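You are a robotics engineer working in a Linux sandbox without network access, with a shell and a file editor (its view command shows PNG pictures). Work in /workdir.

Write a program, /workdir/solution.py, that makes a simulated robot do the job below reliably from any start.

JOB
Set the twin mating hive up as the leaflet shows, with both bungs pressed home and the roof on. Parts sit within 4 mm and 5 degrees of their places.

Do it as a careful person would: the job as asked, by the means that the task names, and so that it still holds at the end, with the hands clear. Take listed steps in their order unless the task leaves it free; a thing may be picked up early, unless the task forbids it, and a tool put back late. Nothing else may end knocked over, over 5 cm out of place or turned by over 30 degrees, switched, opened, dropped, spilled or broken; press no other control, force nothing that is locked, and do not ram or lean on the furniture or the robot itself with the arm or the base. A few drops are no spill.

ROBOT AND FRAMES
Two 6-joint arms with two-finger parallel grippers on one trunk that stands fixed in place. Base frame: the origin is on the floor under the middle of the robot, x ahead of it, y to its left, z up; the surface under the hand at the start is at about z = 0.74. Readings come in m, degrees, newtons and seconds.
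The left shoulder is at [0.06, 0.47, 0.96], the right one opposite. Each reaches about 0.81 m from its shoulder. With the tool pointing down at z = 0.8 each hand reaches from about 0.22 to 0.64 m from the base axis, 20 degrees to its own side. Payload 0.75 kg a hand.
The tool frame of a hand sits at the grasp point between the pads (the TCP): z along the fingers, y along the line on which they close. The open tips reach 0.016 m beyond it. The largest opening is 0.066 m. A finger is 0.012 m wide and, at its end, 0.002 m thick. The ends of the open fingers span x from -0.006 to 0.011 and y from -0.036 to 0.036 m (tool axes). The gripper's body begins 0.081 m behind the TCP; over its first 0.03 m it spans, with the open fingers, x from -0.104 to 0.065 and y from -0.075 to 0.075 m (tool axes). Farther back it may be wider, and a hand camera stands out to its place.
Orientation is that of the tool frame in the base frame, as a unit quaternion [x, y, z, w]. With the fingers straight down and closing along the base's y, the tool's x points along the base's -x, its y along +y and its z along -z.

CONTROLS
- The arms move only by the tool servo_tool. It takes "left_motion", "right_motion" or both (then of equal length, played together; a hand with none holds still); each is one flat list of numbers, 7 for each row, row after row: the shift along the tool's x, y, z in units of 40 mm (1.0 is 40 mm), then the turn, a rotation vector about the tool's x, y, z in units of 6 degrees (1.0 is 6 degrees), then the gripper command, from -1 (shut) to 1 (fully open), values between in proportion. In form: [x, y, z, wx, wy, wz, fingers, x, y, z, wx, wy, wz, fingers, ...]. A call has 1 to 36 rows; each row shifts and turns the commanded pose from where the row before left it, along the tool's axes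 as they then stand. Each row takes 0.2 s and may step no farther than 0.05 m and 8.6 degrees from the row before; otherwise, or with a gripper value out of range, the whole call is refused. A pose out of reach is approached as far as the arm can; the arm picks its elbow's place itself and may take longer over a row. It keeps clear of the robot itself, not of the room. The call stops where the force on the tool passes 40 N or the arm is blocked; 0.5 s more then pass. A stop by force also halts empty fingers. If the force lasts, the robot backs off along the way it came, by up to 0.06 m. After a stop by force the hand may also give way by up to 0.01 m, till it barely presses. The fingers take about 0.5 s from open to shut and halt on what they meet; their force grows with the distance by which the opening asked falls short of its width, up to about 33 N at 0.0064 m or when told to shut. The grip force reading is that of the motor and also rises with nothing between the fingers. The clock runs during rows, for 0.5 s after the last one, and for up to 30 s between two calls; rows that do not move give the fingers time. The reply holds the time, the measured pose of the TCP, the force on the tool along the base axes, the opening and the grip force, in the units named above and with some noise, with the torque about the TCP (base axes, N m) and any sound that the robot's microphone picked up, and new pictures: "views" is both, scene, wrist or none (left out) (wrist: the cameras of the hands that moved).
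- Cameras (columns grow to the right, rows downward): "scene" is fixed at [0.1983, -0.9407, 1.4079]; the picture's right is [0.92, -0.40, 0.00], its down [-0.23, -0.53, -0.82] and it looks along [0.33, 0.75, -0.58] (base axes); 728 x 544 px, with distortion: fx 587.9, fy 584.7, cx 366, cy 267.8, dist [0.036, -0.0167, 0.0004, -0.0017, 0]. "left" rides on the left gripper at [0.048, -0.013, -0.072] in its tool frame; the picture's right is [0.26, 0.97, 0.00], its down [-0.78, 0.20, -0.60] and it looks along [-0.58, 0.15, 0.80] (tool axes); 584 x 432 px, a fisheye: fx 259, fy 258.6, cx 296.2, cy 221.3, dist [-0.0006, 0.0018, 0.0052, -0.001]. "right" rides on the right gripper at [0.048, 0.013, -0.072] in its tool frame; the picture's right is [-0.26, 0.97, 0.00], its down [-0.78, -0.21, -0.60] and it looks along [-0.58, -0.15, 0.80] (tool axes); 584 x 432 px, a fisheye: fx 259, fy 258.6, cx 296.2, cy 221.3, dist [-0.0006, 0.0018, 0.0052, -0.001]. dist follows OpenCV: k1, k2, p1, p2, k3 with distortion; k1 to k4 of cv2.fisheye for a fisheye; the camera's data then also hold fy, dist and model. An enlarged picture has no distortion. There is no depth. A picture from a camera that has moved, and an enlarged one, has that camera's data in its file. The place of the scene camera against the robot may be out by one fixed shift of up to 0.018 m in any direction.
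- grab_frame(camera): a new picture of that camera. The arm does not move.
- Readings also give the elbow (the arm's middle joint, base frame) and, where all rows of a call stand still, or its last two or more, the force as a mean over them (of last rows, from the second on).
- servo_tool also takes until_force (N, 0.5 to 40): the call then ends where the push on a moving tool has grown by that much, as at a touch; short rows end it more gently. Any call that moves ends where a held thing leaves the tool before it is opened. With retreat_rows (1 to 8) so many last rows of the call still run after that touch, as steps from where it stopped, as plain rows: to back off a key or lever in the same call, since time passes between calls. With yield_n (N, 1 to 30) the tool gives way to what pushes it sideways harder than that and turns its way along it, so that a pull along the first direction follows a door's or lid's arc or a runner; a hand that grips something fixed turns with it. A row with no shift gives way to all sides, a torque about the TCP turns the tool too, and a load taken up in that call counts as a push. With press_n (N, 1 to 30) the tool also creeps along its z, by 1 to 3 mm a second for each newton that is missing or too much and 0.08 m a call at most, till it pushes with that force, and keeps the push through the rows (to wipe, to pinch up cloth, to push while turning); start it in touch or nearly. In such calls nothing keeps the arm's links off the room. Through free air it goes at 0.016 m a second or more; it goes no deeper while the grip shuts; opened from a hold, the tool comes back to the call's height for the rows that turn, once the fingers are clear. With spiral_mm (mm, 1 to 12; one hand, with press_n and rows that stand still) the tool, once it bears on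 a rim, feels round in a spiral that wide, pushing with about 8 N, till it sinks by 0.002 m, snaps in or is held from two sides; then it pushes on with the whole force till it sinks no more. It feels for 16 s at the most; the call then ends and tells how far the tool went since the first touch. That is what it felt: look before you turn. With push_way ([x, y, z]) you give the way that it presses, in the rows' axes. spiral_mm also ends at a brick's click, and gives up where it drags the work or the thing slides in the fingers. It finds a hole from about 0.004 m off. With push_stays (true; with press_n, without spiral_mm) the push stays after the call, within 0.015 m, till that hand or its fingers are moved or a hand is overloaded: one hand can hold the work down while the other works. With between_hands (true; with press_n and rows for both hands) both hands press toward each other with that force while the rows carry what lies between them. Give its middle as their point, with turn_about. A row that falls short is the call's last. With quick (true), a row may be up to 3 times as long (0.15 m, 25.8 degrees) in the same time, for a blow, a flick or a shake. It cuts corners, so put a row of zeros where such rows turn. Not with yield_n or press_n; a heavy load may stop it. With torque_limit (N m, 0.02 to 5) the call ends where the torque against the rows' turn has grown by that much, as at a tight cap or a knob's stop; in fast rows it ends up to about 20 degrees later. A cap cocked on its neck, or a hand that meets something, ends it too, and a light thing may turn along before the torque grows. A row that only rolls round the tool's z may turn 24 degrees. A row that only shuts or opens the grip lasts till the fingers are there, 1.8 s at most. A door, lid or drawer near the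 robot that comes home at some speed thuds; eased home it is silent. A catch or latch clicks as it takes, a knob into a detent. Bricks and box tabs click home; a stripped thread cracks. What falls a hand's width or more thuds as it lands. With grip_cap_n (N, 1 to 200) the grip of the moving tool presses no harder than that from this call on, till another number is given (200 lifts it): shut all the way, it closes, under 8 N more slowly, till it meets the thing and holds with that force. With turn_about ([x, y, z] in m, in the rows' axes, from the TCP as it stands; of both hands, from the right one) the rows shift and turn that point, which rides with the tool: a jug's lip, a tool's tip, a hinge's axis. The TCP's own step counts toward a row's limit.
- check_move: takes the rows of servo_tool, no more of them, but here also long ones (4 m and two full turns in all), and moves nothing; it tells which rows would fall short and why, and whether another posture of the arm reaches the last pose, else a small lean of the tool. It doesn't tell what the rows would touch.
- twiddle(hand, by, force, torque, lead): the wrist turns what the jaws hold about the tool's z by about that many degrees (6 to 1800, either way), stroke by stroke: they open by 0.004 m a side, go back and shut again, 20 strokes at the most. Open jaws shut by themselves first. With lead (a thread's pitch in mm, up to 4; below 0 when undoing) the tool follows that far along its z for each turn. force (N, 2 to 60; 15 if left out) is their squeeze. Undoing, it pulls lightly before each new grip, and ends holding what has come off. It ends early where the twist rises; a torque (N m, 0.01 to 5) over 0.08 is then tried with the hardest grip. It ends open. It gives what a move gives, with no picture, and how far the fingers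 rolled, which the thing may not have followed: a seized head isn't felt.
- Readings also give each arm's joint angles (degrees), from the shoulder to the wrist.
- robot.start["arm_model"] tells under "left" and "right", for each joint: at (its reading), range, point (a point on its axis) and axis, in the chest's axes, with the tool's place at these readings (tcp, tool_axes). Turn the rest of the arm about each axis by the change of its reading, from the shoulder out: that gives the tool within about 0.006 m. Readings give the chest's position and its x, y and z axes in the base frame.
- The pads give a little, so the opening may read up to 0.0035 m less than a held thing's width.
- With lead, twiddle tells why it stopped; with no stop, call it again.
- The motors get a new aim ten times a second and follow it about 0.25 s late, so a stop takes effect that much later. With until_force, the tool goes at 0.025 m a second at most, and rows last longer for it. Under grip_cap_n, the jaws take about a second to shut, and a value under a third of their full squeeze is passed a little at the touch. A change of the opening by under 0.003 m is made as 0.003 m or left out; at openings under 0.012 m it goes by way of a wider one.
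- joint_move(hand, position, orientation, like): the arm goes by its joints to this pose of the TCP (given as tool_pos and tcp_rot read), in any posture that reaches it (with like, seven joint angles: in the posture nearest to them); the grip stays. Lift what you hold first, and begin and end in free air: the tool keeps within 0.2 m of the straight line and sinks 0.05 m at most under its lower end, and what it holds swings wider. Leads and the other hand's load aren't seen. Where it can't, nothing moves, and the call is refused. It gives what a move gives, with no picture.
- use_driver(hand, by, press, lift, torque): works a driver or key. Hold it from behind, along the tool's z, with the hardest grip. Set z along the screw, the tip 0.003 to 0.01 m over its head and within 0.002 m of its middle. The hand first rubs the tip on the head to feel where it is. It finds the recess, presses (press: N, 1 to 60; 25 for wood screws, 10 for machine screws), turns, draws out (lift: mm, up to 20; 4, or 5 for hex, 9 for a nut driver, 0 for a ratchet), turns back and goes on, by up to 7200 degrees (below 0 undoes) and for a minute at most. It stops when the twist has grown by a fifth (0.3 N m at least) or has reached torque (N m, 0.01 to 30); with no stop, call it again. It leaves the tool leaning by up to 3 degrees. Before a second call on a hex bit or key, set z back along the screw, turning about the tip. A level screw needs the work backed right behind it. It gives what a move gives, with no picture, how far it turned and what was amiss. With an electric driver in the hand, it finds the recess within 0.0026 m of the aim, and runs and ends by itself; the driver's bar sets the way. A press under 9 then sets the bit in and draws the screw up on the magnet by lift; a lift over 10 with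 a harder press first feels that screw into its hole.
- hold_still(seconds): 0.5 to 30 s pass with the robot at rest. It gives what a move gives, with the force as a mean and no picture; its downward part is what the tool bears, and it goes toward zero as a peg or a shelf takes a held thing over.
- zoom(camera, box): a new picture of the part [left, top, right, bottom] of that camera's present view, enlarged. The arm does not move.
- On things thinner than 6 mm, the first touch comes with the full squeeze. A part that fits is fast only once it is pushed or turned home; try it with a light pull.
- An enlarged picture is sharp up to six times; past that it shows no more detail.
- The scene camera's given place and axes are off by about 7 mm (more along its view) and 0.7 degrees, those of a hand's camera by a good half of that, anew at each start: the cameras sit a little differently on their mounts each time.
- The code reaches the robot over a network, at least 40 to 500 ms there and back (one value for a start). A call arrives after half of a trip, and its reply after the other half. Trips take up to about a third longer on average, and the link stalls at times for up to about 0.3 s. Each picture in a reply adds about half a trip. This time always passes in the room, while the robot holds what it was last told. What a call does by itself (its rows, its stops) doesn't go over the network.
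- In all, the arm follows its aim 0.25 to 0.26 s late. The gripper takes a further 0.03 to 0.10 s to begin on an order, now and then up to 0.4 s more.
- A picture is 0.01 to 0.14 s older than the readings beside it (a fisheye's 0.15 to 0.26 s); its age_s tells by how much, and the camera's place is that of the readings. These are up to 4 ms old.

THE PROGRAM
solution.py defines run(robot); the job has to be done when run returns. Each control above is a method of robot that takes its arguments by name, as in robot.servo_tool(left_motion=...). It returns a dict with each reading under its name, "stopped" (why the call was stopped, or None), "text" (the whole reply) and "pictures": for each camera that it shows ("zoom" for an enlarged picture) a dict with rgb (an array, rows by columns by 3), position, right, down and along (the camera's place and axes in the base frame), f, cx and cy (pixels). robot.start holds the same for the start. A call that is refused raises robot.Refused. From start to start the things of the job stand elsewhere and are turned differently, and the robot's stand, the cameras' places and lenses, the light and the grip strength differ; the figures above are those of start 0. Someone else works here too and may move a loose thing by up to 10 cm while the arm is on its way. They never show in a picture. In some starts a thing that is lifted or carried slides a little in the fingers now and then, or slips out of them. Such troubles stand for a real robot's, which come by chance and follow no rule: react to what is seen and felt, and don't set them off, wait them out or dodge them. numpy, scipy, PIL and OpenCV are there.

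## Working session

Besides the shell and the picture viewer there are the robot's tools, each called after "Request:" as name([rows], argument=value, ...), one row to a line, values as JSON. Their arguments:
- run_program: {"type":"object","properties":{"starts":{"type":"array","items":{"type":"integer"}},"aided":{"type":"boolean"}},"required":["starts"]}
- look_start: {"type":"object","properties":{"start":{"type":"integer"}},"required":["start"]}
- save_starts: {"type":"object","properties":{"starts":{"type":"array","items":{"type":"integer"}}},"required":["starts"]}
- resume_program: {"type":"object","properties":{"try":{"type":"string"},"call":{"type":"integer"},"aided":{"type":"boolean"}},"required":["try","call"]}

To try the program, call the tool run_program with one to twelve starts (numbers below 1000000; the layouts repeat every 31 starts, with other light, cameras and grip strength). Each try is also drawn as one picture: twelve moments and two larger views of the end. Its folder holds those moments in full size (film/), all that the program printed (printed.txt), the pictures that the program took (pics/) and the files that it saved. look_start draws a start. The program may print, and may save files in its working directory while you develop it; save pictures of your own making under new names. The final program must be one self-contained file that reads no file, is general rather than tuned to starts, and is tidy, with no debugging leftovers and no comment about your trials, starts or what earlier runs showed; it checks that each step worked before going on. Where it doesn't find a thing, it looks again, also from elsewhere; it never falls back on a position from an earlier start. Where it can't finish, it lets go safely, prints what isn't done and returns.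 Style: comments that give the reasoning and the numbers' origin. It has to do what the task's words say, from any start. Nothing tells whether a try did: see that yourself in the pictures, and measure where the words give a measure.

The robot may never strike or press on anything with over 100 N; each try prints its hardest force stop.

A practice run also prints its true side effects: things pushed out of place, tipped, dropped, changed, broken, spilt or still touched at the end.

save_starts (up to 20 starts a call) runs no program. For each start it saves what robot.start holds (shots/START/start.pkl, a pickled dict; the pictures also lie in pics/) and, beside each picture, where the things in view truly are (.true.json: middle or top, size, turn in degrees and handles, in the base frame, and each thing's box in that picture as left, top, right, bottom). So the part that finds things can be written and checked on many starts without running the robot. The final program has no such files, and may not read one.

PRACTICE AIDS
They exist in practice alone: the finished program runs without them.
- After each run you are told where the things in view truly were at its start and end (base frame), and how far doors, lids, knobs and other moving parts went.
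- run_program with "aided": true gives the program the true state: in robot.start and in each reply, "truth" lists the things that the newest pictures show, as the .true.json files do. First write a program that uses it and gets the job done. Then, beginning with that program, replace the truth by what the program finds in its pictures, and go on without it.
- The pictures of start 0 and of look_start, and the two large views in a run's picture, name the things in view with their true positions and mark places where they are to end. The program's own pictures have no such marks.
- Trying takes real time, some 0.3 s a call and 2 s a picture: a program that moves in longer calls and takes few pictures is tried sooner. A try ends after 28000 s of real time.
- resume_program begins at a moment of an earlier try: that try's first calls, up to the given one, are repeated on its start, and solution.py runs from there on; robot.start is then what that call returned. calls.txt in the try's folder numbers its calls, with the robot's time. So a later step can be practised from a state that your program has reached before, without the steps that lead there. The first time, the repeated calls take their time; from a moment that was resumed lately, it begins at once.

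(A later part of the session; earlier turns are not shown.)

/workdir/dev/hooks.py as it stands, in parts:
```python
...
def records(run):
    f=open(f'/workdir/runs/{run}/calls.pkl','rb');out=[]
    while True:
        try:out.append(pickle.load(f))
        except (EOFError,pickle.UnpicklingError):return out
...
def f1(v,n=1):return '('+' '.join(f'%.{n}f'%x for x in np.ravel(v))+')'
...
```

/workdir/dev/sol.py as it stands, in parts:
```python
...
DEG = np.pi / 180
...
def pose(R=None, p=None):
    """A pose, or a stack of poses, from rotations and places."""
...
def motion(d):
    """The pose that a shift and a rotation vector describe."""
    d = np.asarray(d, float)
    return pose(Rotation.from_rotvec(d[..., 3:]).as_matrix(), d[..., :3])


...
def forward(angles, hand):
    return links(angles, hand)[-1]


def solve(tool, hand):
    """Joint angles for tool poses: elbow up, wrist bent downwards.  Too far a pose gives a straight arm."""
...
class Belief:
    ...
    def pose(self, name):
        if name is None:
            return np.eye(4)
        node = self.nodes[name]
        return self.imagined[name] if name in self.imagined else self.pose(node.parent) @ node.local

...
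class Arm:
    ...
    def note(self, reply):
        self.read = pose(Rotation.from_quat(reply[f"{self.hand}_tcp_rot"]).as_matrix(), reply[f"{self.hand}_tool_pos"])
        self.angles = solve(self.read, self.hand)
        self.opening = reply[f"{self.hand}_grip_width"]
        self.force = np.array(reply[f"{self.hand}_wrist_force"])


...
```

```bash
cd /workdir; cat dev/ov.py dev/th.py dev/cpv.py; cat src/50_vision.py
```

```text
"""overlay: ov.py run n [n...]  -> v/a.png"""
import sys;sys.path.insert(0,'/workdir/dev')
from vt import *
from hooks import *
def overlay(v,size=584,lines=True):
    d=decode(v['rec'])['pictures']['zoom'];pic=Picture(d,v['cam']);k=size/d['rgb'].shape[0]
    im=cv2.resize(np.clip(d['rgb']*1.2,0,255).astype(np.uint8),None,fx=k,fy=k,interpolation=cv2.INTER_AREA if k<1 else cv2.INTER_CUBIC)
    bodies=[(SH[kind_of(n)],M) for n,M in v['things'].items()]+[b for T,w in v['hands'].values() for b in fingers(T,w)]
    for sh,M in bodies if lines else []:
        P=apply(inverse(v['V'])@M,sh.points);P=P[P[:,2]>.02];u=pic.project(P);ok=pic.inside(u);P,u=P[ok],u[ok]
        if not len(P):continue
        dd=np.max([trace(bodies,v['V'],pic.rays(u+e))[0] for e in([.02,.01],[-.02,-.01],[.01,-.02],[-.01,.02])],0)
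        u=np.rint((u[dd>P[:,2]-.0004]+.5)*k-.5).astype(int);im[u[:,1],u[:,0]]=(0,255,255)
    cv2.putText(im,f"{v['n']} {v['cam']}",(4,14),0,.5,(255,255,255),1);return im
def sheet(ims,path='/workdir/v/a.png',width=1500):
    rows=[[]]
    for im in ims:
        if sum(i.shape[1] for i in rows[-1])+im.shape[1]>width:rows.append([])
        rows[-1].append(im)
    rows=[np.hstack(r) for r in rows if r];W=max(r.shape[1] for r in rows)
    cv2.imwrite(path,np.vstack([np.pad(r,((0,0),(0,W-r.shape[1]),(0,0))) for r in rows])[...,::-1])
if __name__=='__main__':
    V=views(sys.argv[1]);size=int(os.environ.get('S',480))
    sheet([overlay(V[min(V,key=lambda n:abs(n-int(a.rstrip('r'))))],size,not a.endswith('r')) for a in sys.argv[2:]])
"""th.py run [from to]: truth changes by call"""
import sys
from hooks import *
R=records(sys.argv[1]);a,b=(int(x) for x in (sys.argv[2:4] or (0,1e9)));last={}
for n,(m,k,r) in enumerate(R):
    for t in r.get('truth') or []:
        c=np.array(t['centre']);L=last.setdefault(t['name'],[])
        d=[np.linalg.norm(c-x) for x in L]
        if not d or min(d)>.0025:
            if d and a<=n<=b and 'comb' not in t['name']:print(n,m,t['name'],t['centre'],t['yaw'],t['tilt'])
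            L.append(c)
"""cpv.py run:cp ...  top views of checkpoints"""
from fw import *
from ov import sheet
def load(run,n):
    R=Fake();R.n=0;R.truth=None;R.Refused=Trouble;return restore(f'/workdir/runs/{run}/cp/{n}.pkl',R)
if __name__=='__main__':
    sheet([top(load(*a.split(':')),k=int(os.environ.get('K',500)),title=a) for a in sys.argv[1:]],width=1500)


# ---------------------------------------------------------------------------------------------
# Seeing.  A thing's edges are drawn into the picture where they are expected; along a line across
# each of them the program looks for the change of colour that the shapes predict there.
# ---------------------------------------------------------------------------------------------

# Each paint's mean brightness, red against green and yellow against blue, all as logarithms and
# relative to the bench: a camera's colour cast drops out of such differences.
TINTS = np.array([
    (0.00, 0.00, 0.00), (0.08, -0.37, -0.15), (0.38, -0.17, 0.05), (-0.20, -0.11, 0.02), (0.06, -0.085, 0.09),
    (-0.15, -0.14, 0.22), (0.30, -0.28, -0.19), (0.30, -0.13, 0.55), (0.25, -0.32, -0.26), (-0.05, -0.32, -0.15),
    (-0.40, -0.29, -0.23), (0.10, -0.29, -0.20), (-0.15, -0.60, -0.80)], np.float32)
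TINT_AXES = np.array([(1 / 3, 1 / 3, 1 / 3), (1, -1, 0), (0.5, 0.5, -1)], np.float32)
NO_EDGE = np.log(0.1)       # one edge point in ten fails to show even where the pose is right


class Picture:
    """An enlarged picture, which is a pinhole view with its camera's own axes."""

    def __init__(self, data, camera):
        self.camera, self.f = camera, data["f"]
        self.middle = np.array([data["cx"], data["cy"]]) - 0.5
        self.rgb = cv2.GaussianBlur(data["rgb"].astype(np.float32), (0, 0), 0.7)
        self.size = np.array(self.rgb.shape[1::-1])

    def project(self, points):
        return self.middle + self.f * points[..., :2] / np.maximum(points[..., 2:], 1e-3)

    def rays(self, pixels):
        return np.concatenate([(pixels - self.middle) / self.f, np.ones_like(pixels[..., :1])], -1)

    def inside(self, pixels, margin=3):
        return ((pixels > margin) & (pixels < self.size - 1 - margin)).all(-1)

    def colours(self, pixels):
        return cv2.remap(self.rgb, pixels.astype(np.float32), None, cv2.INTER_LINEAR, borderMode=cv2.BORDER_REPLICATE)


def tint(rgb):
    return np.log(rgb + 1) @ TINT_AXES.T


def bench_tint(picture, before):
    """The bench is the one big red surface: a mean shift from its last known tint finds it again."""
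    tints = tint(picture.rgb[::6, ::6]).reshape(-1, 3)
    for window in (0.09, 0.06, 0.05):
        near = np.linalg.norm(tints[:, 1:] - before[1:], axis=1) < window
        if near.mean() > 0.04:
            before = np.median(tints[near], axis=0)
    return before


def paint_labels(rgb, bench):
    """Each pixel's likeliest paint.  Every paint is tried at several brightnesses, for a bright one clips."""
    paints = np.repeat([BENCH, GREEN, WOOD, BROWN, CORK, WAX, WHITE, YELLOW, SLATE, DARK, BLUE], 5)
    lights = np.tile([-0.5, -0.25, 0, 0.25, 0.5], len(paints) // 5)
    logs = np.linalg.solve(TINT_AXES, (bench + TINTS[paints] + np.outer(lights, [1, 0, 0])).T).T
    means = tint(np.minimum(np.exp(logs), 254)) - bench
    # The stronger a hue, the more it varies.
    weights = (np.array([0.13, 0.025, 0.02]) + abs(TINTS[paints] - TINTS[OTHER]) * [0, 0.06, 0.12]) ** -2
    terms = np.c_[weights, -2 * weights * means, (weights * means ** 2).sum(1) + (lights / 0.25) ** 2].astype(np.float32)
    labels = np.zeros(rgb.shape[:2], np.uint8)
    for row, tints in enumerate(tint(rgb) - bench.astype(np.float32)):
        misfit = np.c_[tints ** 2, tints, np.ones(len(tints), np.float32)] @ terms.T
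        labels[row] = np.where(misfit.min(1) < 25, paints[misfit.argmin(1)], OTHER)
    return labels


def trace(bodies, view, rays):
    """Depth, body (-1 for the bench), paint and normal where rays from a camera first hit."""
    near = np.maximum(rays @ view[2, :3] / (TABLE_Z - view[2, 3]), 1e-3)
    body, normal = np.full(len(rays), -1), np.tile(UP, (len(rays), 1))
    spots = view[:2, 3] + rays @ view[:2, :3].T / near[:, None]
    paint = np.where(((spots > SURE_BENCH[0]) & (spots < SURE_BENCH[1])).all(1), BENCH, OTHER)
    directions = unit(rays)
    for index, (shape, M) in enumerate(bodies):
        back = inverse(M) @ view
        centre = (shape.centre - back[:3, 3]) @ back[:3, :3]
        beyond = centre @ centre - shape.radius ** 2
        close = np.flatnonzero(directions @ centre > (np.sqrt(beyond) if beyond > 0 else -np.inf))
        if len(close):
            hit, face = shape.cast(back[:3, 3], rays[close] @ back[:3, :3].T)
            first = hit > near[close]
            close, face = close[first], face[first]
            near[close], body[close], paint[close] = hit[first], index, shape.paints[face]
            normal[close] = shape.normals[face] @ M[:3, :3].T
    return 1 / near, body, paint, normal


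def density(x, sigma):
    return np.exp(-0.5 * ((x / sigma) ** 2).sum(-1)) / np.prod(np.sqrt(2 * np.pi) * sigma, axis=-1)


class Outline:
    """The visible edge points of a shape that lies at `seen` in the camera's frame."""

    def __init__(self, picture, shape, seen, view, others, most=450):
        self.picture, self.seen = picture, seen
        points, tangents = apply(seen, shape.points), shape.tangents @ seen[:3, :3].T
        pixels = picture.project(points)
        along = picture.project(points + tangents * MM) - pixels
        # A point every three pixels is enough, and fewer where the thing fills the picture.
        rank = shape.ranks * 3 / np.clip(np.linalg.norm(along, axis=1), 1e-6, 3)
        keep = np.flatnonzero(picture.inside(pixels, 5) & (points[:, 2] > 0.015) & (rank < 1))
        keep = keep[np.argsort(rank[keep])[:5 * most]]
        bodies = [(shape, view @ seen)] + others
        across = unit(along[:, ::-1] * [-1, 1])
        depth = np.maximum(*(trace(bodies, view, picture.rays(pixels[keep] + side * 0.02 * across[keep]))[0]
                             for side in (-1, 1)))
        keep = keep[depth > points[keep, 2] - 0.4 * MM][:2 * most]
        (depth_a, body_a, paint_a, normal_a), (depth_b, body_b, paint_b, normal_b) = (
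            trace(bodies, view, picture.rays(pixels[keep] + side * 1.5 * across[keep])) for side in (-1, 1))
        own_depth, slack = points[keep, 2], 2 * MM + 8 * points[keep, 2] / picture.f
        shows = (paint_a != paint_b) | ((normal_a * normal_b).sum(1) < 0.8) | (abs(depth_a - depth_b) > slack)
        covered = ((body_a != 0) & (depth_a < own_depth - slack)) | ((body_b != 0) & (depth_b < own_depth - slack))
        good = np.flatnonzero(shows & ~covered)[:most]
        keep = keep[good]
        self.paints = np.stack([paint_a[good], paint_b[good]], 1)
        self.pixels, self.across, self.count = pixels[keep], across[keep], len(keep)
        self.pixel_size = points[keep, 2] / picture.f
        # How far each point moves across its edge for a small motion of the thing.
        pull = np.c_[self.across, -(self.across * picture.rays(self.pixels)[:, :2]).sum(1)] / self.pixel_size[:, None]
        pull = pull @ seen[:3, :3]
        self.points = shape.points[keep]
        self.slopes = np.c_[pull, np.cross(self.points, pull)]

    def search(self, reach, kept=6):
        """Finds the likeliest edges on each line: their offsets, and the log odds that they are the thing's."""
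        steps = np.arange(-reach - 3, reach + 4.0)
        line = self.pixels[:, None] + self.across[:, None] * steps[:, None]
        beside = 1.5 * self.across[:, None, ::-1] * [-1, 1]
        rgb = sum(self.picture.colours(line + side * beside) for side in (-1, 0, 1)) / 3
        strength = np.linalg.norm(rgb[:, 3:-1] - rgb[:, 1:-3], axis=2)
        before, at, after = strength[:, :-2], strength[:, 1:-1], strength[:, 2:]
        rows, columns = np.nonzero((at > before) & (at >= after) & (at > 2) & self.picture.inside(line[:, 3:-3]))
        before, at, after = before[rows, columns], at[rows, columns], after[rows, columns]
        change = tint(rgb[rows, columns + 5]) - tint(rgb[rows, columns + 1])
        expected = (TINTS[self.paints[:, 1]] - TINTS[self.paints[:, 0]])[rows]
        # Shading changes brightness much and hue little; so near an edge, blur leaves about 0.7 of a contrast.
        sigma = np.array([0.35, 0.018, 0.025]) + abs(expected) * [0, 0.25, 0.25] + abs(change[:, :1]) * [0.2, 0.04, 0.07]
        sigma[np.maximum(rgb[rows, columns + 5], rgb[rows, columns + 1]).max(1) > 240] += 0, 0.05, 0.07     # clipped
        sigma[(self.paints == OTHER).any(1)[rows]] = 0.4, 0.2, 0.2
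        clutter = 0.6 * density(change, np.array([0.04, 0.012, 0.016])) + 0.4 * density(change, np.array([0.35, 0.12, 0.12]))
        odds, offsets = np.full((2, self.count, 2 * reach + 1), NO_EDGE)
        odds[rows, columns] = np.minimum(np.log(0.1 + density(change - 0.7 * expected, sigma) / (clutter + 0.05)), 3)
        offsets[rows, columns] = columns - reach + 0.5 * (before - after) / (before - 2 * at + after)
        best = np.argsort(-odds, axis=1)[:, :kept]
        self.offsets, self.odds = np.take_along_axis(offsets, best, 1), np.take_along_axis(odds, best, 1)

    def nearest(self, moves, blur):
        """For points moved across their edges (lines by cases): each one's score and edge."""
        scores = self.odds[:, None] - 0.5 * ((self.offsets[:, None] - moves[..., None]) / blur) ** 2
        return np.maximum(scores.max(2), NO_EDGE), np.take_along_axis(self.offsets, scores.argmax(2), 1)

    def share(self):
        """The weight of one point: neighbours on an edge err together, so they count as fewer."""
        return min(0.25, 40 / self.count)

    def climb(self, root, start, tries, rng):
        """The best pose within a prior, from many first guesses at once.

        Poses are in the prior's own units: root turns them into motions.  The outline was drawn at
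        start.  Edges attract from far at first and from ever nearer later.
        """
        slopes = self.slopes @ root
        width = np.sqrt((slopes ** 2).sum(1).mean() + ((slopes @ start) ** 2).mean())
        reach = int(np.clip(3 * width + 2, 4, 130))
        self.search(reach, 4 + reach // 10)
        guesses = np.vstack([start, rng.normal(size=(tries, 6)) * 1.2])
        products = (slopes[:, :, None] * slopes[:, None]).reshape(-1, 36)
        lines, grid = np.arange(self.count)[:, None], np.arange(-reach, reach + 1.0)
        for blur in np.geomspace(max(width / 5, 1), max(width / 25, 0.6), 4):
            table, targets = self.nearest(np.tile(grid, (self.count, 1)), blur)
            for _ in range(3):
                cells = np.clip(np.rint(slopes @ (guesses - start).T).astype(int) + reach, 0, 2 * reach)
                scores = table[lines, cells]
                weights = (1 - np.exp(NO_EDGE - scores)).T * self.share() / blur ** 2
                total = self.share() * scores.sum(0) - 0.5 * (guesses ** 2).sum(1)
                pulls = (weights * (targets[lines, cells].T + slopes @ start)) @ slopes
                guesses = np.linalg.solve((weights @ products).reshape(-1, 6, 6) + np.eye(6), pulls[..., None])[..., 0]
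            guesses = guesses[np.argsort(-total)[:max(len(guesses) // 2, 1)]]
        return guesses[0], np.sqrt(((slopes @ (guesses[0] - start)) ** 2).mean())


class Match:
    """Where a thing is in a picture, given where it was expected (a pose and its covariance)."""

    def __init__(self, picture, shape, seen, cov, view, others, rng, rounds=4, tries=120):
        values, vectors = np.linalg.eigh(cov)
        root = vectors * np.sqrt(np.maximum(values, 1e-14))
        self.seen, self.count, self.support, self.score = seen, 0, 0.0, -np.inf
        self.picture, self.shape, self.view, self.others = picture, shape, view, others
        guess = np.zeros(6)
        for _ in range(rounds):
            outline = Outline(picture, shape, seen @ motion(root @ guess), view, others, 300)
            if outline.count < 12:
                return
            guess, moved = outline.climb(root, guess, tries, rng)
            if moved < 2:
                break
        outline = Outline(picture, shape, seen @ motion(root @ guess), view, others)
        if outline.count < 12:
            return
        outline.search(5, 3)
        slopes, start = outline.slopes @ root, guess
        for blur in (1.0, 0.7, 0.5, 0.5, 0.4, 0.4):
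            # The shapes are true to about 0.15 mm, which shows in the closest pictures.
            noise = np.hypot(blur, 0.15 * MM / outline.pixel_size)
            scores, targets = (a[:, 0] for a in outline.nearest((slopes @ (guess - start))[:, None], noise[:, None, None]))
            weights = (1 - np.exp(NO_EDGE - scores)) * outline.share() / noise ** 2
            guess = np.linalg.solve(slopes.T * weights @ slopes + np.eye(6), (weights * (targets + slopes @ start)) @ slopes)
        # A point supports the pose if its edge lies within what the picture and the shapes can tell.
        leeway = np.hypot(0.5, 0.4 * MM / outline.pixel_size)[:, None, None]
        scores = outline.nearest((slopes @ (guess - start))[:, None], leeway)[0][:, 0]
        self.outline, self.scores = outline, scores
        self.seen, self.count, self.support = outline.seen @ motion(root @ (guess - start)), outline.count, np.mean(scores > -0.5)
        self.score, self.surprise = scores.mean(), np.linalg.norm(guess)
        # What the edges alone say, without the expectation.
        information = outline.slopes.T * weights @ outline.slopes + np.linalg.inv(spread(200, 200))
        self.noise = np.linalg.inv(information)
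        self.measured = outline.seen, self.noise @ ((weights * targets) @ outline.slopes)

    def fill(self, colours, bench):
        """The share of the thing's visible face that shows one of its colours."""
        pixels = self.picture.project(apply(self.seen, self.shape.corners))
        low, high = np.clip([pixels.min(0), pixels.max(0)], 0, self.picture.size - 1)
        grid = np.stack(np.meshgrid(*np.linspace(low, high, 24).T), -1).reshape(-1, 2)
        bodies = [(self.shape, self.view @ self.seen)] + self.others
        grid = grid[trace(bodies, self.view, self.picture.rays(grid))[1] == 0]
        return np.isin(paint_labels(self.picture.colours(grid[None]), bench), colours).mean() if len(grid) else 0.0
```

```bash
cd /workdir; export OMP_NUM_THREADS=1; python dev/th.py 022_start13 100 360; dev/lg 022_start13 "press(" | awk '/TROUBLE #309/,/#359 /' | cut -c1-150; S=480 python dev/ov.py 022_start13 128 129 303 304 308 309
```

```text
100 servo_tool divider [0.541, -0.002, 0.802] 179.0 0
116 servo_tool mini feeder [0.333, 0.256, 0.805] -117.0 0
118 servo_tool mini feeder [0.482, 0.173, 0.977] 71.0 39
119 servo_tool mini feeder [0.543, 0.098, 0.913] 0.0 1
121 servo_tool mini feeder [0.544, 0.094, 0.902] -1.0 1
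123 servo_tool mini feeder [0.543, 0.092, 0.895] -1.0 1
124 servo_tool mini feeder [0.543, 0.094, 0.884] -1.0 1
125 servo_tool mini feeder [0.545, 0.092, 0.829] -1.0 1
126 servo_tool mini feeder [0.543, 0.094, 0.826] -1.0 1
127 servo_tool mini feeder [0.543, 0.094, 0.83] -1.0 1
131 servo_tool mini feeder [0.544, 0.092, 0.816] -1.0 1
135 servo_tool mini feeder [0.541, 0.095, 0.828] -1.0 1
136 servo_tool mini feeder [0.543, 0.091, 0.831] -1.0 1
140 servo_tool mini feeder [0.546, 0.093, 0.834] -1.0 1
143 servo_tool mini feeder [0.545, 0.089, 0.823] -1.0 1
147 servo_tool mini feeder [0.543, 0.095, 0.823] -1.0 1
155 servo_tool mini feeder [0.545, 0.091, 0.821] -1.0 1
157 servo_tool divider [0.543, -0.004, 0.802] 179.0 0
160 servo_tool mini feeder [0.541, 0.094, 0.907] -1.0 1
162 servo_tool mini feeder [0.541, 0.094, 0.91] -1.0 1
163 servo_tool mini feeder [0.543, 0.092, 0.916] -1.0 1
165 servo_tool mini feeder [0.546, 0.089, 0.911] -1.0 2
166 servo_tool mini feeder [0.545, 0.092, 0.904] -1.0 1
169 servo_tool mini feeder [0.545, 0.091, 0.882] -1.0 1
187 servo_tool mini feeder [0.545, 0.09, 0.833] -1.0 1
198 servo_tool mini feeder [0.547, 0.086, 0.823] -1.0 2
201 servo_tool mini feeder [0.543, 0.09, 0.911] -1.0 2
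203 servo_tool mini feeder [0.545, 0.091, 0.914] -1.0 2
204 servo_tool mini feeder [0.546, 0.091, 0.918] -1.0 2
206 servo_tool mini feeder [0.545, 0.091, 0.909] -2.0 2
208 servo_tool mini feeder [0.544, 0.09, 0.893] -1.0 2
216 servo_tool twin mating hive [0.534, -0.003, 0.797] -92.0 0
236 servo_tool mini feeder [0.54, 0.094, 0.822] -2.0 2
241 servo_tool mini feeder [0.546, 0.089, 0.827] -1.0 2
272 servo_tool mini feeder [0.548, 0.09, 0.824] -2.0 2
274 servo_tool mini feeder [0.549, 0.091, 0.821] -2.0 2
275 servo_tool mini feeder [0.549, 0.091, 0.816] -2.0 3
290 servo_tool mini feeder [0.549, 0.093, 0.907] -2.0 5
291 servo_tool mini feeder [0.549, 0.093, 0.911] -1.0 5
298 servo_tool mini feeder [0.547, 0.09, 0.831] -2.0 2
305 servo_tool mini feeder [0.548, 0.093, 0.814] -2.0 1
306 servo_tool twin mating hive [0.526, 0.005, 0.797] -90.0 0
306 servo_tool divider [0.536, 0.004, 0.802] 180.0 0
306 servo_tool mini feeder [0.538, 0.099, 0.813] 0.0 1
307 servo_tool twin mating hive [0.512, 0.012, 0.802] -90.0 2
307 servo_tool divider [0.522, 0.012, 0.806] -180.0 2
307 servo_tool mini feeder [0.522, 0.106, 0.82] 0.0 1
311 servo_tool twin mating hive [0.509, 0.016, 0.802] -90.0 2
311 servo_tool divider [0.519, 0.016, 0.807] -180.0 2
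311 servo_tool mini feeder [0.519, 0.111, 0.822] 0.0 2
312 servo_tool twin mating hive [0.5, 0.021, 0.81] -91.0 6
312 servo_tool divider [0.51, 0.02, 0.815] 179.0 6
312 servo_tool mini feeder [0.513, 0.114, 0.835] -1.0 5
313 servo_tool twin mating hive [0.489, 0.021, 0.797] -91.0 0
313 servo_tool divider [0.499, 0.021, 0.802] 179.0 0
313 servo_tool mini feeder [0.499, 0.091, 0.823] 7.0 0
313 servo_tool inner cover [0.335, -0.084, 0.752] -8.0 0
333 servo_tool mini feeder [0.498, 0.091, 0.924] 7.0 1
335 servo_tool mini feeder [0.504, 0.116, 0.915] -1.0 0
337 servo_tool mini feeder [0.503, 0.118, 0.904] -1.0 1
339 servo_tool mini feeder [0.503, 0.117, 0.9] -1.0 1
340 servo_tool mini feeder [0.503, 0.116, 0.888] -1.0 1
341 servo_tool mini feeder [0.502, 0.116, 0.832] -2.0 1
345 servo_tool mini feeder [0.5, 0.116, 0.828] -1.0 1
348 servo_tool mini feeder [0.502, 0.117, 0.824] -1.0 1
349 servo_tool mini feeder [0.505, 0.115, 0.822] -1.0 1
350 servo_tool mini feeder [0.506, 0.116, 0.819] -1.0 4
351 servo_tool mini feeder [0.502, 0.116, 0.809] -1.0 0
TROUBLE #309 the feeder 1 does not sit right
CHECKPOINT 313 step  real 1197 cpu 70
REACH #314 left feeder 1 pinch(30 0 76) w32 tilt6 err(13 26 -16) yaw-1 tilt1/0
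  travel #317 left miss(-0.2 2.1 11.0) 0.7 q(-41 41 55 2 81 -49) F(-5 4 -1) w46.7
TROUBLE #318 the feeder 1 has moved
CHECKPOINT 322 step  real 1223 cpu 72
REACH #323 left feeder 1 pinch(30 0 76) w32 tilt6 err(1 10 2) yaw0 tilt2/0
  travel #326 left miss(-0.4 0.7 8.6) 0.2 q(-44 40 54 1 83 128) F(-2 1 0) w56.8
 GRIP #332 feeder 1 q(-44 44 59 2 74 127) F(-1 2 5) w30.9
CHECKPOINT 334 step  real 1259 cpu 75
SET left feeder 1 (-96 0 29) t=0
  travel #335 left miss(1.3 -0.3 7.8) 0.4 q(-41 36 56 1 84 139) F(2 -1 -2) w30.9
  watch #336 feeder 1 off(0.9 1.4 104.3)(-0.2 -0.3 0.0) sd(0.4 0.3 0.5)(0.2 0.2 0.1)
  watch #338 feeder 1 off(-1.4 0.6 93.3)(-0.0 -0.0 -0.1) sd(0.3 0.3 0.4)(0.1 0.2 0.1)
  watch #344 feeder 1 off(-1.0 0.6 23.0)(0.5 1.1 0.5) sd(0.6 0.6 0.8)(0.2 0.2 0.2)
  watch #347 feeder 1 off(-0.6 1.1 17.8)(0.1 0.1 -0.3) sd(0.3 0.2 0.4)(0.1 0.2 0.1)
      #349 moved(2.0 -1.0 -1.9) F(-1 2 5) off(0.6 3.9 13.1)(0.6 -0.3 0.1) sd(0.5 0
      #350 moved(-1.1 0.6 -4.6) F(-1 1 4) off(-0.5 2.5 8.3)(0.4 0.1 0.1) sd(0.5 0.
      #351 moved(-1.1 -0.4 -8.9) F(1 -2 7) off(-0.3 0.8 -0.8)(0.0 0.3 -0.1) sd(0.6 
  watch #353 feeder 1 off(-0.3 0.9 -0.3)(0.1 0.3 -0.1) sd(0.2 0.2 0.3)(0.1 0.1 0.1)
 LETGO #353 q(-40 40 69 0 67 139) F(1 -2 7) w30.9
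  (before check off(-0.3 0.9 -0.3)(0.1 0.3 -0.1) sd(1.5 
 CHECK #358 feeder 1 None off(0.4 0.3 -0.3)(-0.1 -0.3 -0.0) sd(0.2 0.2 0.3)(0.1 0.1 0.1)
CHECKPOINT 358 step  real 1324 cpu 77
REACH #359 left feeder 2 pinch(15 0 76) w32 tilt37 err(-1 14 -0) yaw1 tilt0/0
```

View /workdir/v/a.png

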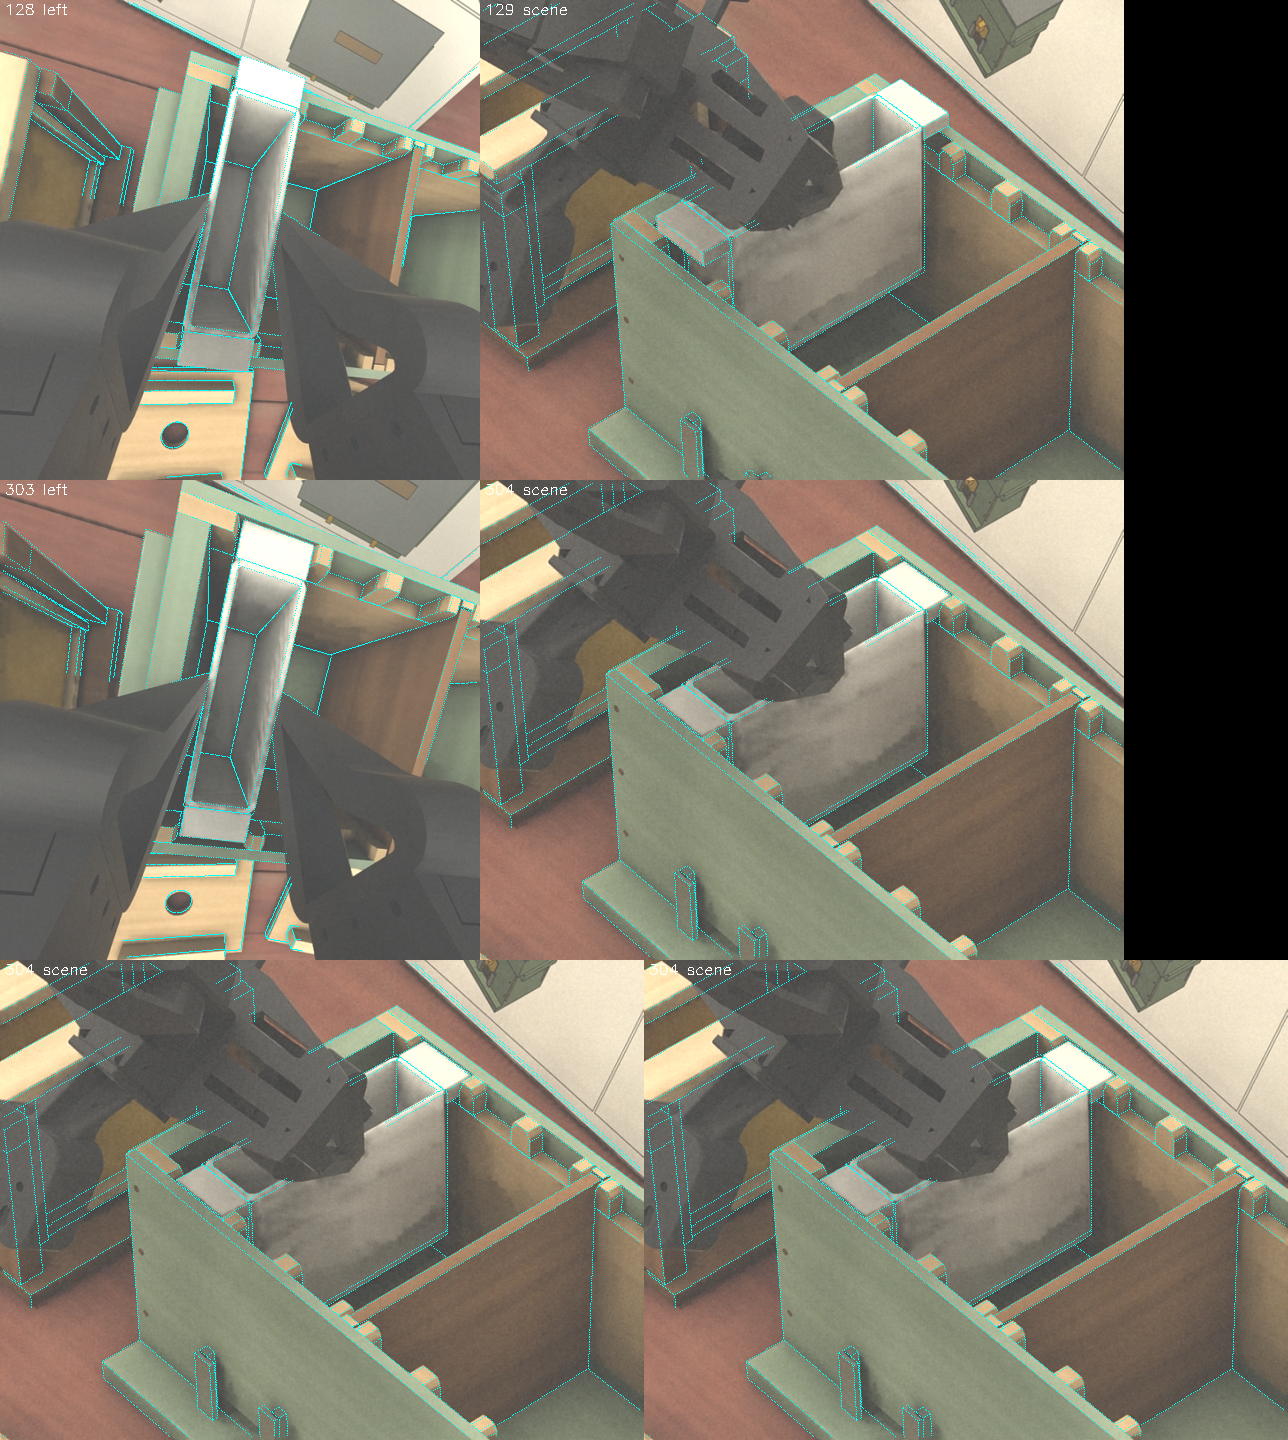

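```bash
cd /workdir; grep -v "^   track\|^   find" runs/022_start13/log.txt | awk '/watch #122/,/TROUBLE #157/' | cut -c1-120; cat > dev/j5.py <<'E'
from hooks import *
from sol import *
import sys
R=records(sys.argv[1]);a,b=map(int,sys.argv[2:4]);h=sys.argv[4]
def q(r):return np.degrees(solve(pose(Rotation.from_quat(r[h+'_tcp_rot']).as_matrix(),r[h+'_tool_pos']),h))
for n in range(a,b+1):
    m,k,r=R[n]
    if m!='servo_tool':continue
    p=next(R[i][2] for i in range(n-1,-1,-1) if h+'_tool_pos' in R[i][2])
    rows=np.reshape(k[h+'_motion'],(-1,7));M=forward(np.radians(q(p)),h)
    for x in rows:M=M@motion(x[:6]*np.repeat([.04,6*DEG],3))
    print(n,len(rows),'cmd',f1(np.degrees(solve(M,h))-q(p),2),'got',f1(q(r)-q(p),2),'d',f1((np.array(r[h+'_tool_pos'])-p[h+'_tool_pos'])*1000),k.get('press_n',''))
E
cd dev; python j5.py 022_start13 121 157 left
```

```text
  watch #122 feeder 1 off(-0.9 1.3 92.1)(-0.1 0.4 -0.1) sd(0.3 0.3 0.4)(0.1 0.2 0.1)
    glide #123 miss(-0.4 -1.1 2.4) 0.1 F(0 -0 2)
    glide #124 miss(-0.2 0.9 0.8) 0.4 F(0 -0 1)
    glide #125 miss(1.8 -0.9 -1.9) 0.3 F(-1 0 1)
    glide #126 miss(-0.3 0.3 -3.4) 0.2 F(5 -6 -3)
    glide #127 miss(0.1 0.6 -1.4) 0.3 F(3 -2 -3)
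  watch #129 feeder 1 off(-0.9 -0.0 20.8)(-0.3 0.1 -0.1) sd(0.2 0.2 0.2)(0.1 0.1 0.1)
    glide #130 miss(0.8 -0.2 7.3) 0.5 F(1 -1 2)
    press(3,) swayFalse
      #131 moved(0.4 -0.4 -10.7) F(-4 3 8) off(1.2 1.8 6.7)(0.5 -0.5 -0.2) sd(0.5 0
    press(2,) swayTrue
      #132 moved(-0.6 -0.0 -0.0) F(-3 1 6) off(1.1 1.0 6.6)(0.3 -0.3 -0.2) sd(0.6 0
    press(2,) swayTrue
      #133 moved(0.4 -0.2 -0.3) F(-0 -1 6) off(0.9 1.2 6.3)(0.1 -0.0 -0.2) sd(0.6 0
    glide #134 miss(-2.1 0.4 -5.4) 0.4 F(3 -4 -3)
    glide #135 miss(-1.3 1.1 -2.9) 0.6 F(1 -1 -4)
    glide #136 miss(0.2 -1.7 2.5) 0.5 F(-4 4 -0)
    glide #137 miss(-0.5 0.7 -0.7) 0.4 F(5 -5 -2)
  watch #139 feeder 1 off(-1.8 -2.0 20.8)(-0.3 -0.4 -0.0) sd(0.4 0.3 0.2)(0.1 0.1 0.2)
    glide #140 miss(1.4 2.0 3.9) 0.5 F(-4 4 0)
    glide #141 miss(0.4 0.7 -0.3) 0.2 F(-2 2 -0)
  watch #142 feeder 1 off(-0.2 0.5 24.3)(-0.0 0.1 0.1) sd(0.3 0.2 0.3)(0.1 0.1 0.1)
    glide #143 miss(0.9 -3.0 3.6) 0.9 F(0 -0 3)
    press(3,) swayFalse
      #144 moved(0.5 -0.3 -0.1) F(-1 -1 5) off(4.5 2.2 13.6)(0.6 -0.9 -0.2) sd(0.5 
    press(2,) swayTrue
      #145 moved(-0.3 -0.1 -0.1) F(1 -1 3) off(4.2 1.6 13.4)(0.5 -0.7 -0.0) sd(0.6 
    press(2,) swayTrue
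      #146 moved(0.4 -0.9 -0.3) F(0 -1 7) off(5.3 2.2 13.2)(0.6 -0.8 -0.1) sd(0.6 
    glide #147 miss(-0.7 2.5 -8.0) 0.9 F(4 -4 -3)
    glide #148 miss(-1.6 1.9 -1.1) 0.4 F(5 -4 -4)
    glide #149 miss(-0.6 1.5 1.0) 0.3 F(-3 3 0)
    glide #150 miss(0.7 -1.1 1.8) 0.3 F(-5 5 -1)
    glide #151 miss(0.2 -0.6 -0.5) 0.2 F(5 -3 -2)
  watch #153 feeder 1 off(0.2 0.2 23.1)(-0.1 0.0 -0.1) sd(0.2 0.2 0.2)(0.1 0.1 0.1)
    glide #154 miss(0.7 -0.9 3.3) 0.6 F(0 0 1)
    press(3,) swayFalse
      #155 moved(1.1 0.6 -1.8) F(-2 2 4) off(0.9 2.5 11.6)(0.5 -0.4 -0.1) sd(0.5 
    press(2,) swayTrue
      #156 moved(-0.4 0.1 -5.3) F(-2 2 5) off(0.8 1.7 6.3)(0.3 -0.4 -0.2) sd(0.6 0
    press(2,) swayTrue
      #157 moved(-0.3 -0.3 -0.4) F(0 -1 7) off(0.5 1.3 5.9)(0.2 -0.0 -0.2) sd(0.6 0
TROUBLE #157 the feeder 1 does not go in
121 4 cmd (-0.36 0.74 0.52 0.72 -1.55 -0.85) got (-0.25 1.29 0.05 0.78 -1.38 -0.25) d (1.7 -4.4 -11.1) 
123 7 cmd (-0.09 0.09 1.69 0.74 -1.78 -1.64) got (-0.24 0.01 1.41 0.77 -1.44 -1.73) d (-2.0 -0.9 -6.7) 
124 7 cmd (0.39 0.64 1.19 0.63 -1.58 -0.94) got (0.28 0.26 1.75 0.53 -2.07 -0.56) d (0.4 2.4 -11.1) 
125 9 cmd (-0.34 4.12 3.12 4.12 -5.65 -6.18) got (-0.06 4.85 2.07 3.75 -5.13 -5.93) d (2.5 -0.7 -53.8) 
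126 3 cmd (-0.06 -1.82 1.06 0.51 -0.68 -0.47) got (-0.11 -0.22 1.22 0.96 -0.85 -0.91) d (-2.0 1.5 -3.4) 
127 3 cmd (0.28 -0.44 -0.63 -0.76 0.64 0.82) got (0.01 -0.34 -0.12 -0.13 0.33 0.28) d (0.3 0.2 3.8) 
130 7 cmd (-0.36 2.26 0.99 1.69 -1.53 -2.20) got (-0.05 0.24 0.51 0.93 -1.06 -1.57) d (0.5 -0.7 -3.6) 
131 11 cmd (-0.00 0.00 0.00 0.00 -0.00 -0.00) got (-0.02 0.94 0.63 1.47 -1.47 -1.49) d (0.6 0.0 -10.6) 3
132 19 cmd (-0.00 0.00 0.00 -0.00 0.00 0.00) got (-0.02 0.01 -0.11 -0.33 0.24 0.40) d (-0.6 -0.1 0.0) 2
133 19 cmd (0.00 0.00 0.00 0.00 0.00 -0.00) got (-0.01 0.23 -0.44 -0.23 0.40 0.43) d (0.4 -0.3 -0.3) 2
134 5 cmd (-0.04 -2.86 -0.48 -1.46 1.84 1.72) got (-0.07 -1.42 0.29 -1.32 1.13 0.98) d (-3.3 1.0 10.3) 
135 3 cmd (0.03 -0.14 -0.72 -0.01 0.70 0.75) got (-0.01 -0.02 -0.50 -0.10 0.78 0.99) d (0.7 0.5 2.5) 
136 3 cmd (0.29 1.47 -0.17 0.02 -0.64 -0.79) got (-0.01 0.02 -0.38 -0.05 -0.39 -0.62) d (1.6 -2.7 2.4) 
137 3 cmd (0.10 -1.51 0.67 -0.00 0.01 0.55) got (0.20 -0.38 0.77 -0.08 -0.43 0.28) d (-0.7 2.5 -0.6) 
140 3 cmd (-0.45 1.94 -1.41 0.51 0.87 0.00) got (-0.10 0.34 -1.19 0.58 1.15 0.04) d (2.9 -0.4 3.6) 
141 3 cmd (-0.11 -0.29 -0.12 -0.82 -0.01 0.43) got (-0.02 -0.00 -0.10 -0.69 -0.02 0.67) d (-1.0 -1.3 -0.2) 
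143 8 cmd (-0.03 1.41 1.28 1.62 -1.97 -2.13) got (-0.09 0.89 0.85 1.46 -2.28 -2.16) d (0.5 -2.5 -10.7) 
144 10 cmd (0.00 -0.00 0.00 -0.00 0.00 0.00) got (0.01 0.04 0.01 0.17 -0.21 -0.17) d (0.5 -0.3 -0.1) 3
145 19 cmd (0.00 0.00 -0.00 -0.00 0.00 0.00) got (-0.08 0.11 -0.26 -0.12 0.45 0.05) d (-0.4 -0.1 -0.1) 2
146 19 cmd (-0.00 0.00 0.00 0.00 0.00 -0.00) got (-0.04 0.12 -0.11 0.17 -0.15 -0.20) d (0.4 -0.9 -0.3) 2
147 4 cmd (0.42 -2.41 -0.13 -1.62 1.85 2.30) got (0.27 -0.52 0.28 -1.09 1.53 2.07) d (-2.3 6.4 1.0) 
148 4 cmd (-0.30 -0.65 -0.25 -0.37 -0.01 0.01) got (-0.02 -0.82 0.10 -0.65 0.23 0.13) d (-0.9 -0.7 6.9) 
149 3 cmd (-0.09 1.69 -0.51 0.61 -0.02 -0.02) got (0.00 -0.02 0.01 0.40 -0.23 0.05) d (1.0 -0.3 0.9) 
150 3 cmd (-0.06 0.21 -0.34 0.00 -0.00 -0.01) got (-0.12 0.29 -0.80 -0.03 0.30 0.08) d (1.3 -2.6 1.7) 
151 3 cmd (0.21 -1.49 0.61 -0.02 0.03 0.03) got (-0.01 -0.00 0.06 -0.02 0.13 -0.10) d (-0.5 0.5 -0.5) 
154 8 cmd (-0.23 2.36 0.88 1.50 -1.74 -2.26) got (0.03 0.72 0.86 1.25 -1.76 -1.97) d (0.5 -0.2 -9.7) 
155 10 cmd (0.00 -0.00 0.00 -0.00 0.00 0.00) got (0.05 0.20 0.16 0.75 -0.38 -0.51) d (1.2 0.7 -1.8) 3
156 19 cmd (0.00 -0.00 -0.00 -0.00 0.00 0.00) got (0.04 0.44 0.16 0.03 -0.41 -0.23) d (-0.4 0.2 -5.2) 2
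157 19 cmd (0.00 0.00 0.00 0.00 0.00 0.00) got (-0.09 0.17 -0.30 -0.07 0.43 0.34) d (-0.3 -0.3 -0.4) 2
```

```bash
cd /workdir; export OMP_NUM_THREADS=1; dev/lg 022_start2 "press(\|CHECKP" | awk '/#408 /,/#520 /' | cut -c1-200 | head -70; grep -n "track #44[01]\|track #43[6-9]" runs/022_start2/log.txt; S=480 python dev/ov.py 022_start2 434 438 440 441 487 496
```

```text
  travel #408 left miss(-1.7 -2.7 5.3) 1.3 q(47 -20 109 -4 62 1) F(2 3 1) w30.9
REACH #408 right slide 1 pinch(0 -1 14) w40 tilt10 err(-0 -5 1) yaw-1 tilt65/64
  travel #411 right miss(-6.5 -4.1 -3.8) 1.7 q(21 29 100 -8 46 -114) F(0 0 2) w49.8
 GRIP #417 slide 1 q(21 36 98 -10 39 -113) F(0 0 1) w38.9
PASS from right
  travel #421 right miss(-3.9 -0.9 4.9) 0.9 q(49 20 84 55 39 92) F(2 2 -1) w38.9
REACH #422 left slide 1 pinch(0 -14 47) w12 tilt54 err(4 -4 1) yaw-0 tilt27/29
  travel #424 left miss(2.4 4.1 3.1) 1.1 q(-41 -12 111 -39 39 -112) F(-1 0 1) w37.8
 GRIP #430 slide 1 q(-44 -5 111 -47 30 -104) F(-0 -0 0) w10.9
  travel #436 right miss(-1.6 6.1 -7.4) 2.5 q(-127 17 88 3 61 -2) F(1 2 -1) w55.9
SET left slide 1 (60 -72 10) t=1035
  travel #439 left miss(-9.6 -16.6 29.2) 3.6 q(-74 35 79 35 59 90) F(-5 -1 16) w11.1
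TROUBLE #440 the slide 1 is not where it was
 REFIT True
PUTDOWN left slide 1
  travel #448 left miss(-2.1 -2.0 6.0) 1.0 q(12 36 101 -60 59 -56) F(-0 -0 1) w10.9
      #452 moved(0.9 0.4 -9.6) F(-4 -1 3) off(-257.9 200.9 -3.2)(55.1 -39.8 -64.2)
 LETGO #452 q(12 43 100 -64 55 -49) F(-4 -1 3) w10.9
REACH #457 left slide 1 pinch(0 -1 14) w40 tilt3 err(6 -3 1) yaw0 tilt64/64
  travel #460 left miss(-1.7 1.3 7.6) 0.4 q(-13 37 82 2 64 57) F(-3 0 1) w50.0
 GRIP #465 slide 1 q(-13 44 83 3 56 57) F(-0 0 3) w38.9
PASS from left
  travel #468 left miss(-0.8 0.7 11.9) 1.2 q(-38 5 116 -88 32 -47) F(5 -1 -1) w38.9
REACH #469 right slide 1 pinch(0 -14 47) w12 tilt55 err(4 -3 1) yaw-1 tilt28/28
  travel #472 right miss(0.5 -1.9 -10.5) 2.2 q(52 9 94 36 29 108) F(1 2 -2) w37.8
 GRIP #477 slide 1 q(54 17 87 35 25 109) F(-2 -4 0) w10.9
  travel #482 left miss(-5.1 -1.9 2.9) 0.8 q(48 -21 110 -3 62 2) F(1 1 -3) w55.9
SET right slide 1 (60 -72 10) t=1168
  travel #484 right miss(1.8 2.0 13.4) 0.4 q(74 35 86 -42 57 -79) F(-0 -1 1) w10.9
  watch #485 slide 1 off(-1.2 -6.8 55.8)(-8.7 -1.3 0.4) sd(0.4 0.7 0.7)(0.7 0.3 0.3)
  NOTE #489 right hand out of reach, approached as far as the arm can: row 1 (row 1: the arm would meet the robot's body; short by 0.004 m and 1.0 degrees)
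TROUBLE #489 the right arm stopped: row 1 (row 1: the arm would meet the robot's body; short by 0.004 m and 1.0 degrees)
SET right slide 1 (60 -72 10) t=1194
  travel #493 right miss(0.3 3.6 13.8) 1.0 q(77 36 89 -55 57 -66) F(0 1 2) w10.7
  watch #494 slide 1 off(-5.1 0.2 56.1)(0.1 0.8 0.4) sd(0.3 0.5 0.5)(0.5 0.3 0.2)
  watch #498 slide 1 off(0.1 -3.8 39.1)(-4.3 0.6 -0.6) sd(0.7 0.4 0.6)(0.2 0.3 0.2)
  NOTE #499 right hand out of reach, approached as far as the arm can: row 1 (row 1: the arm would meet the robot's body; short by 0.003 m and 0.0 degrees)
TROUBLE #499 the right arm stopped: row 1 (row 1: the arm would meet the robot's body; short by 0.003 m and 0.0 degrees)
SET right slide 1 (60 -72 10) t=1209
  NOTE #503 stops so far: 1, the hardest at 40 N
  NOTE #503 stopped in row 10 (right hand): the force on the tool passed its limit at 40 N (the readings are from after the stop); the commanded pose is now the measured 
  STOP #503 stopped in row 10 (right hand): the force on the tool passed its limit at 40 N (the readings are from after the stop); the commanded pose is now the measured 
TROUBLE #503 the right arm stopped: stopped in row 10 (right hand): the force on the tool passed its limit at 40 N (the readings are from after the stop); the commanded p
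  NOTE #504 stops so far: 1, the hardest at 40 N
  NOTE #506 stops so far: 1, the hardest at 40 N
SET right slide 1 (60 -72 10) t=1216
  NOTE #507 stops so far: 1, the hardest at 40 N
  travel #507 right miss(-4.5 9.0 19.9) 2.0 q(79 37 90 -61 59 -63) F(-2 2 6) w10.9
  watch #508 slide 1 off(-2.1 -19.0 62.6)(1.3 0.7 0.7) sd(0.4 0.4 0.4)(0.2 0.2 0.2)
  NOTE #509 right hand out of reach, approached as far as the arm can: row 2 (row 2: the arm would meet the robot's body; short by 0.006 m and 0.0 degrees)
  NOTE #509 stops so far: 1, the hardest at 40 N
TROUBLE #509 the right arm stopped: row 2 (row 2: the arm would meet the robot's body; short by 0.006 m and 0.0 degrees)
  NOTE #510 stops so far: 1, the hardest at 40 N
  NOTE #512 stops so far: 1, the hardest at 40 N
  NOTE #513 stops so far: 1, the hardest at 40 N
  NOTE #514 stops so far: 1, the hardest at 40 N
SET right slide 1 (60 -72 10) t=1230
  NOTE #515 stops so far: 1, the hardest at 40 N
  travel #515 right miss(-0.3 -0.5 10.3) 0.5 q(77 39 88 -60 58 -65) F(-2 -4 2) w10.9
  watch #516 slide 1 off(0.3 -0.1 52.5)(0.4 0.1 -0.2) sd(0.3 0.3 0.4)(0.2 0.2 0.2)
  NOTE #517 right hand out of reach, approached as far as the arm can: row 2 (row 2: the arm would meet the robot's body; short by 0.005 m and 0.0 degrees)
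  NOTE #517 stops so far: 1, the hardest at 40 N
TROUBLE #517 the right arm stopped: row 2 (row 2: the arm would meet the robot's body; short by 0.005 m and 0.0 degrees)
  NOTE #518 stops so far: 1, the hardest at 40 N
 REFIT True
  NOTE #521 stops so far: 1, the hardest at 40 N
  NOTE #522 stops so far: 1, the hardest at 40 N
  NOTE #523 stops so far: 1, the hardest at 40 N
PUTDOWN right slide 1
  NOTE #524 stops so far: 1, the hardest at 40 N
855:   track #440 left hive True s0.73/1.22 n450 s0.76/1.47 n450 d (5.3 5.2 0.1) (-0.0 0.2 1.1)
856:   track #440 left slide 1 False s0.06/-1.94 n215 s0.16/-1.60 n126 s0.20/-1.43 n426 d (0.0 0.0 0.0) (0.0 0.0 0.0)
```

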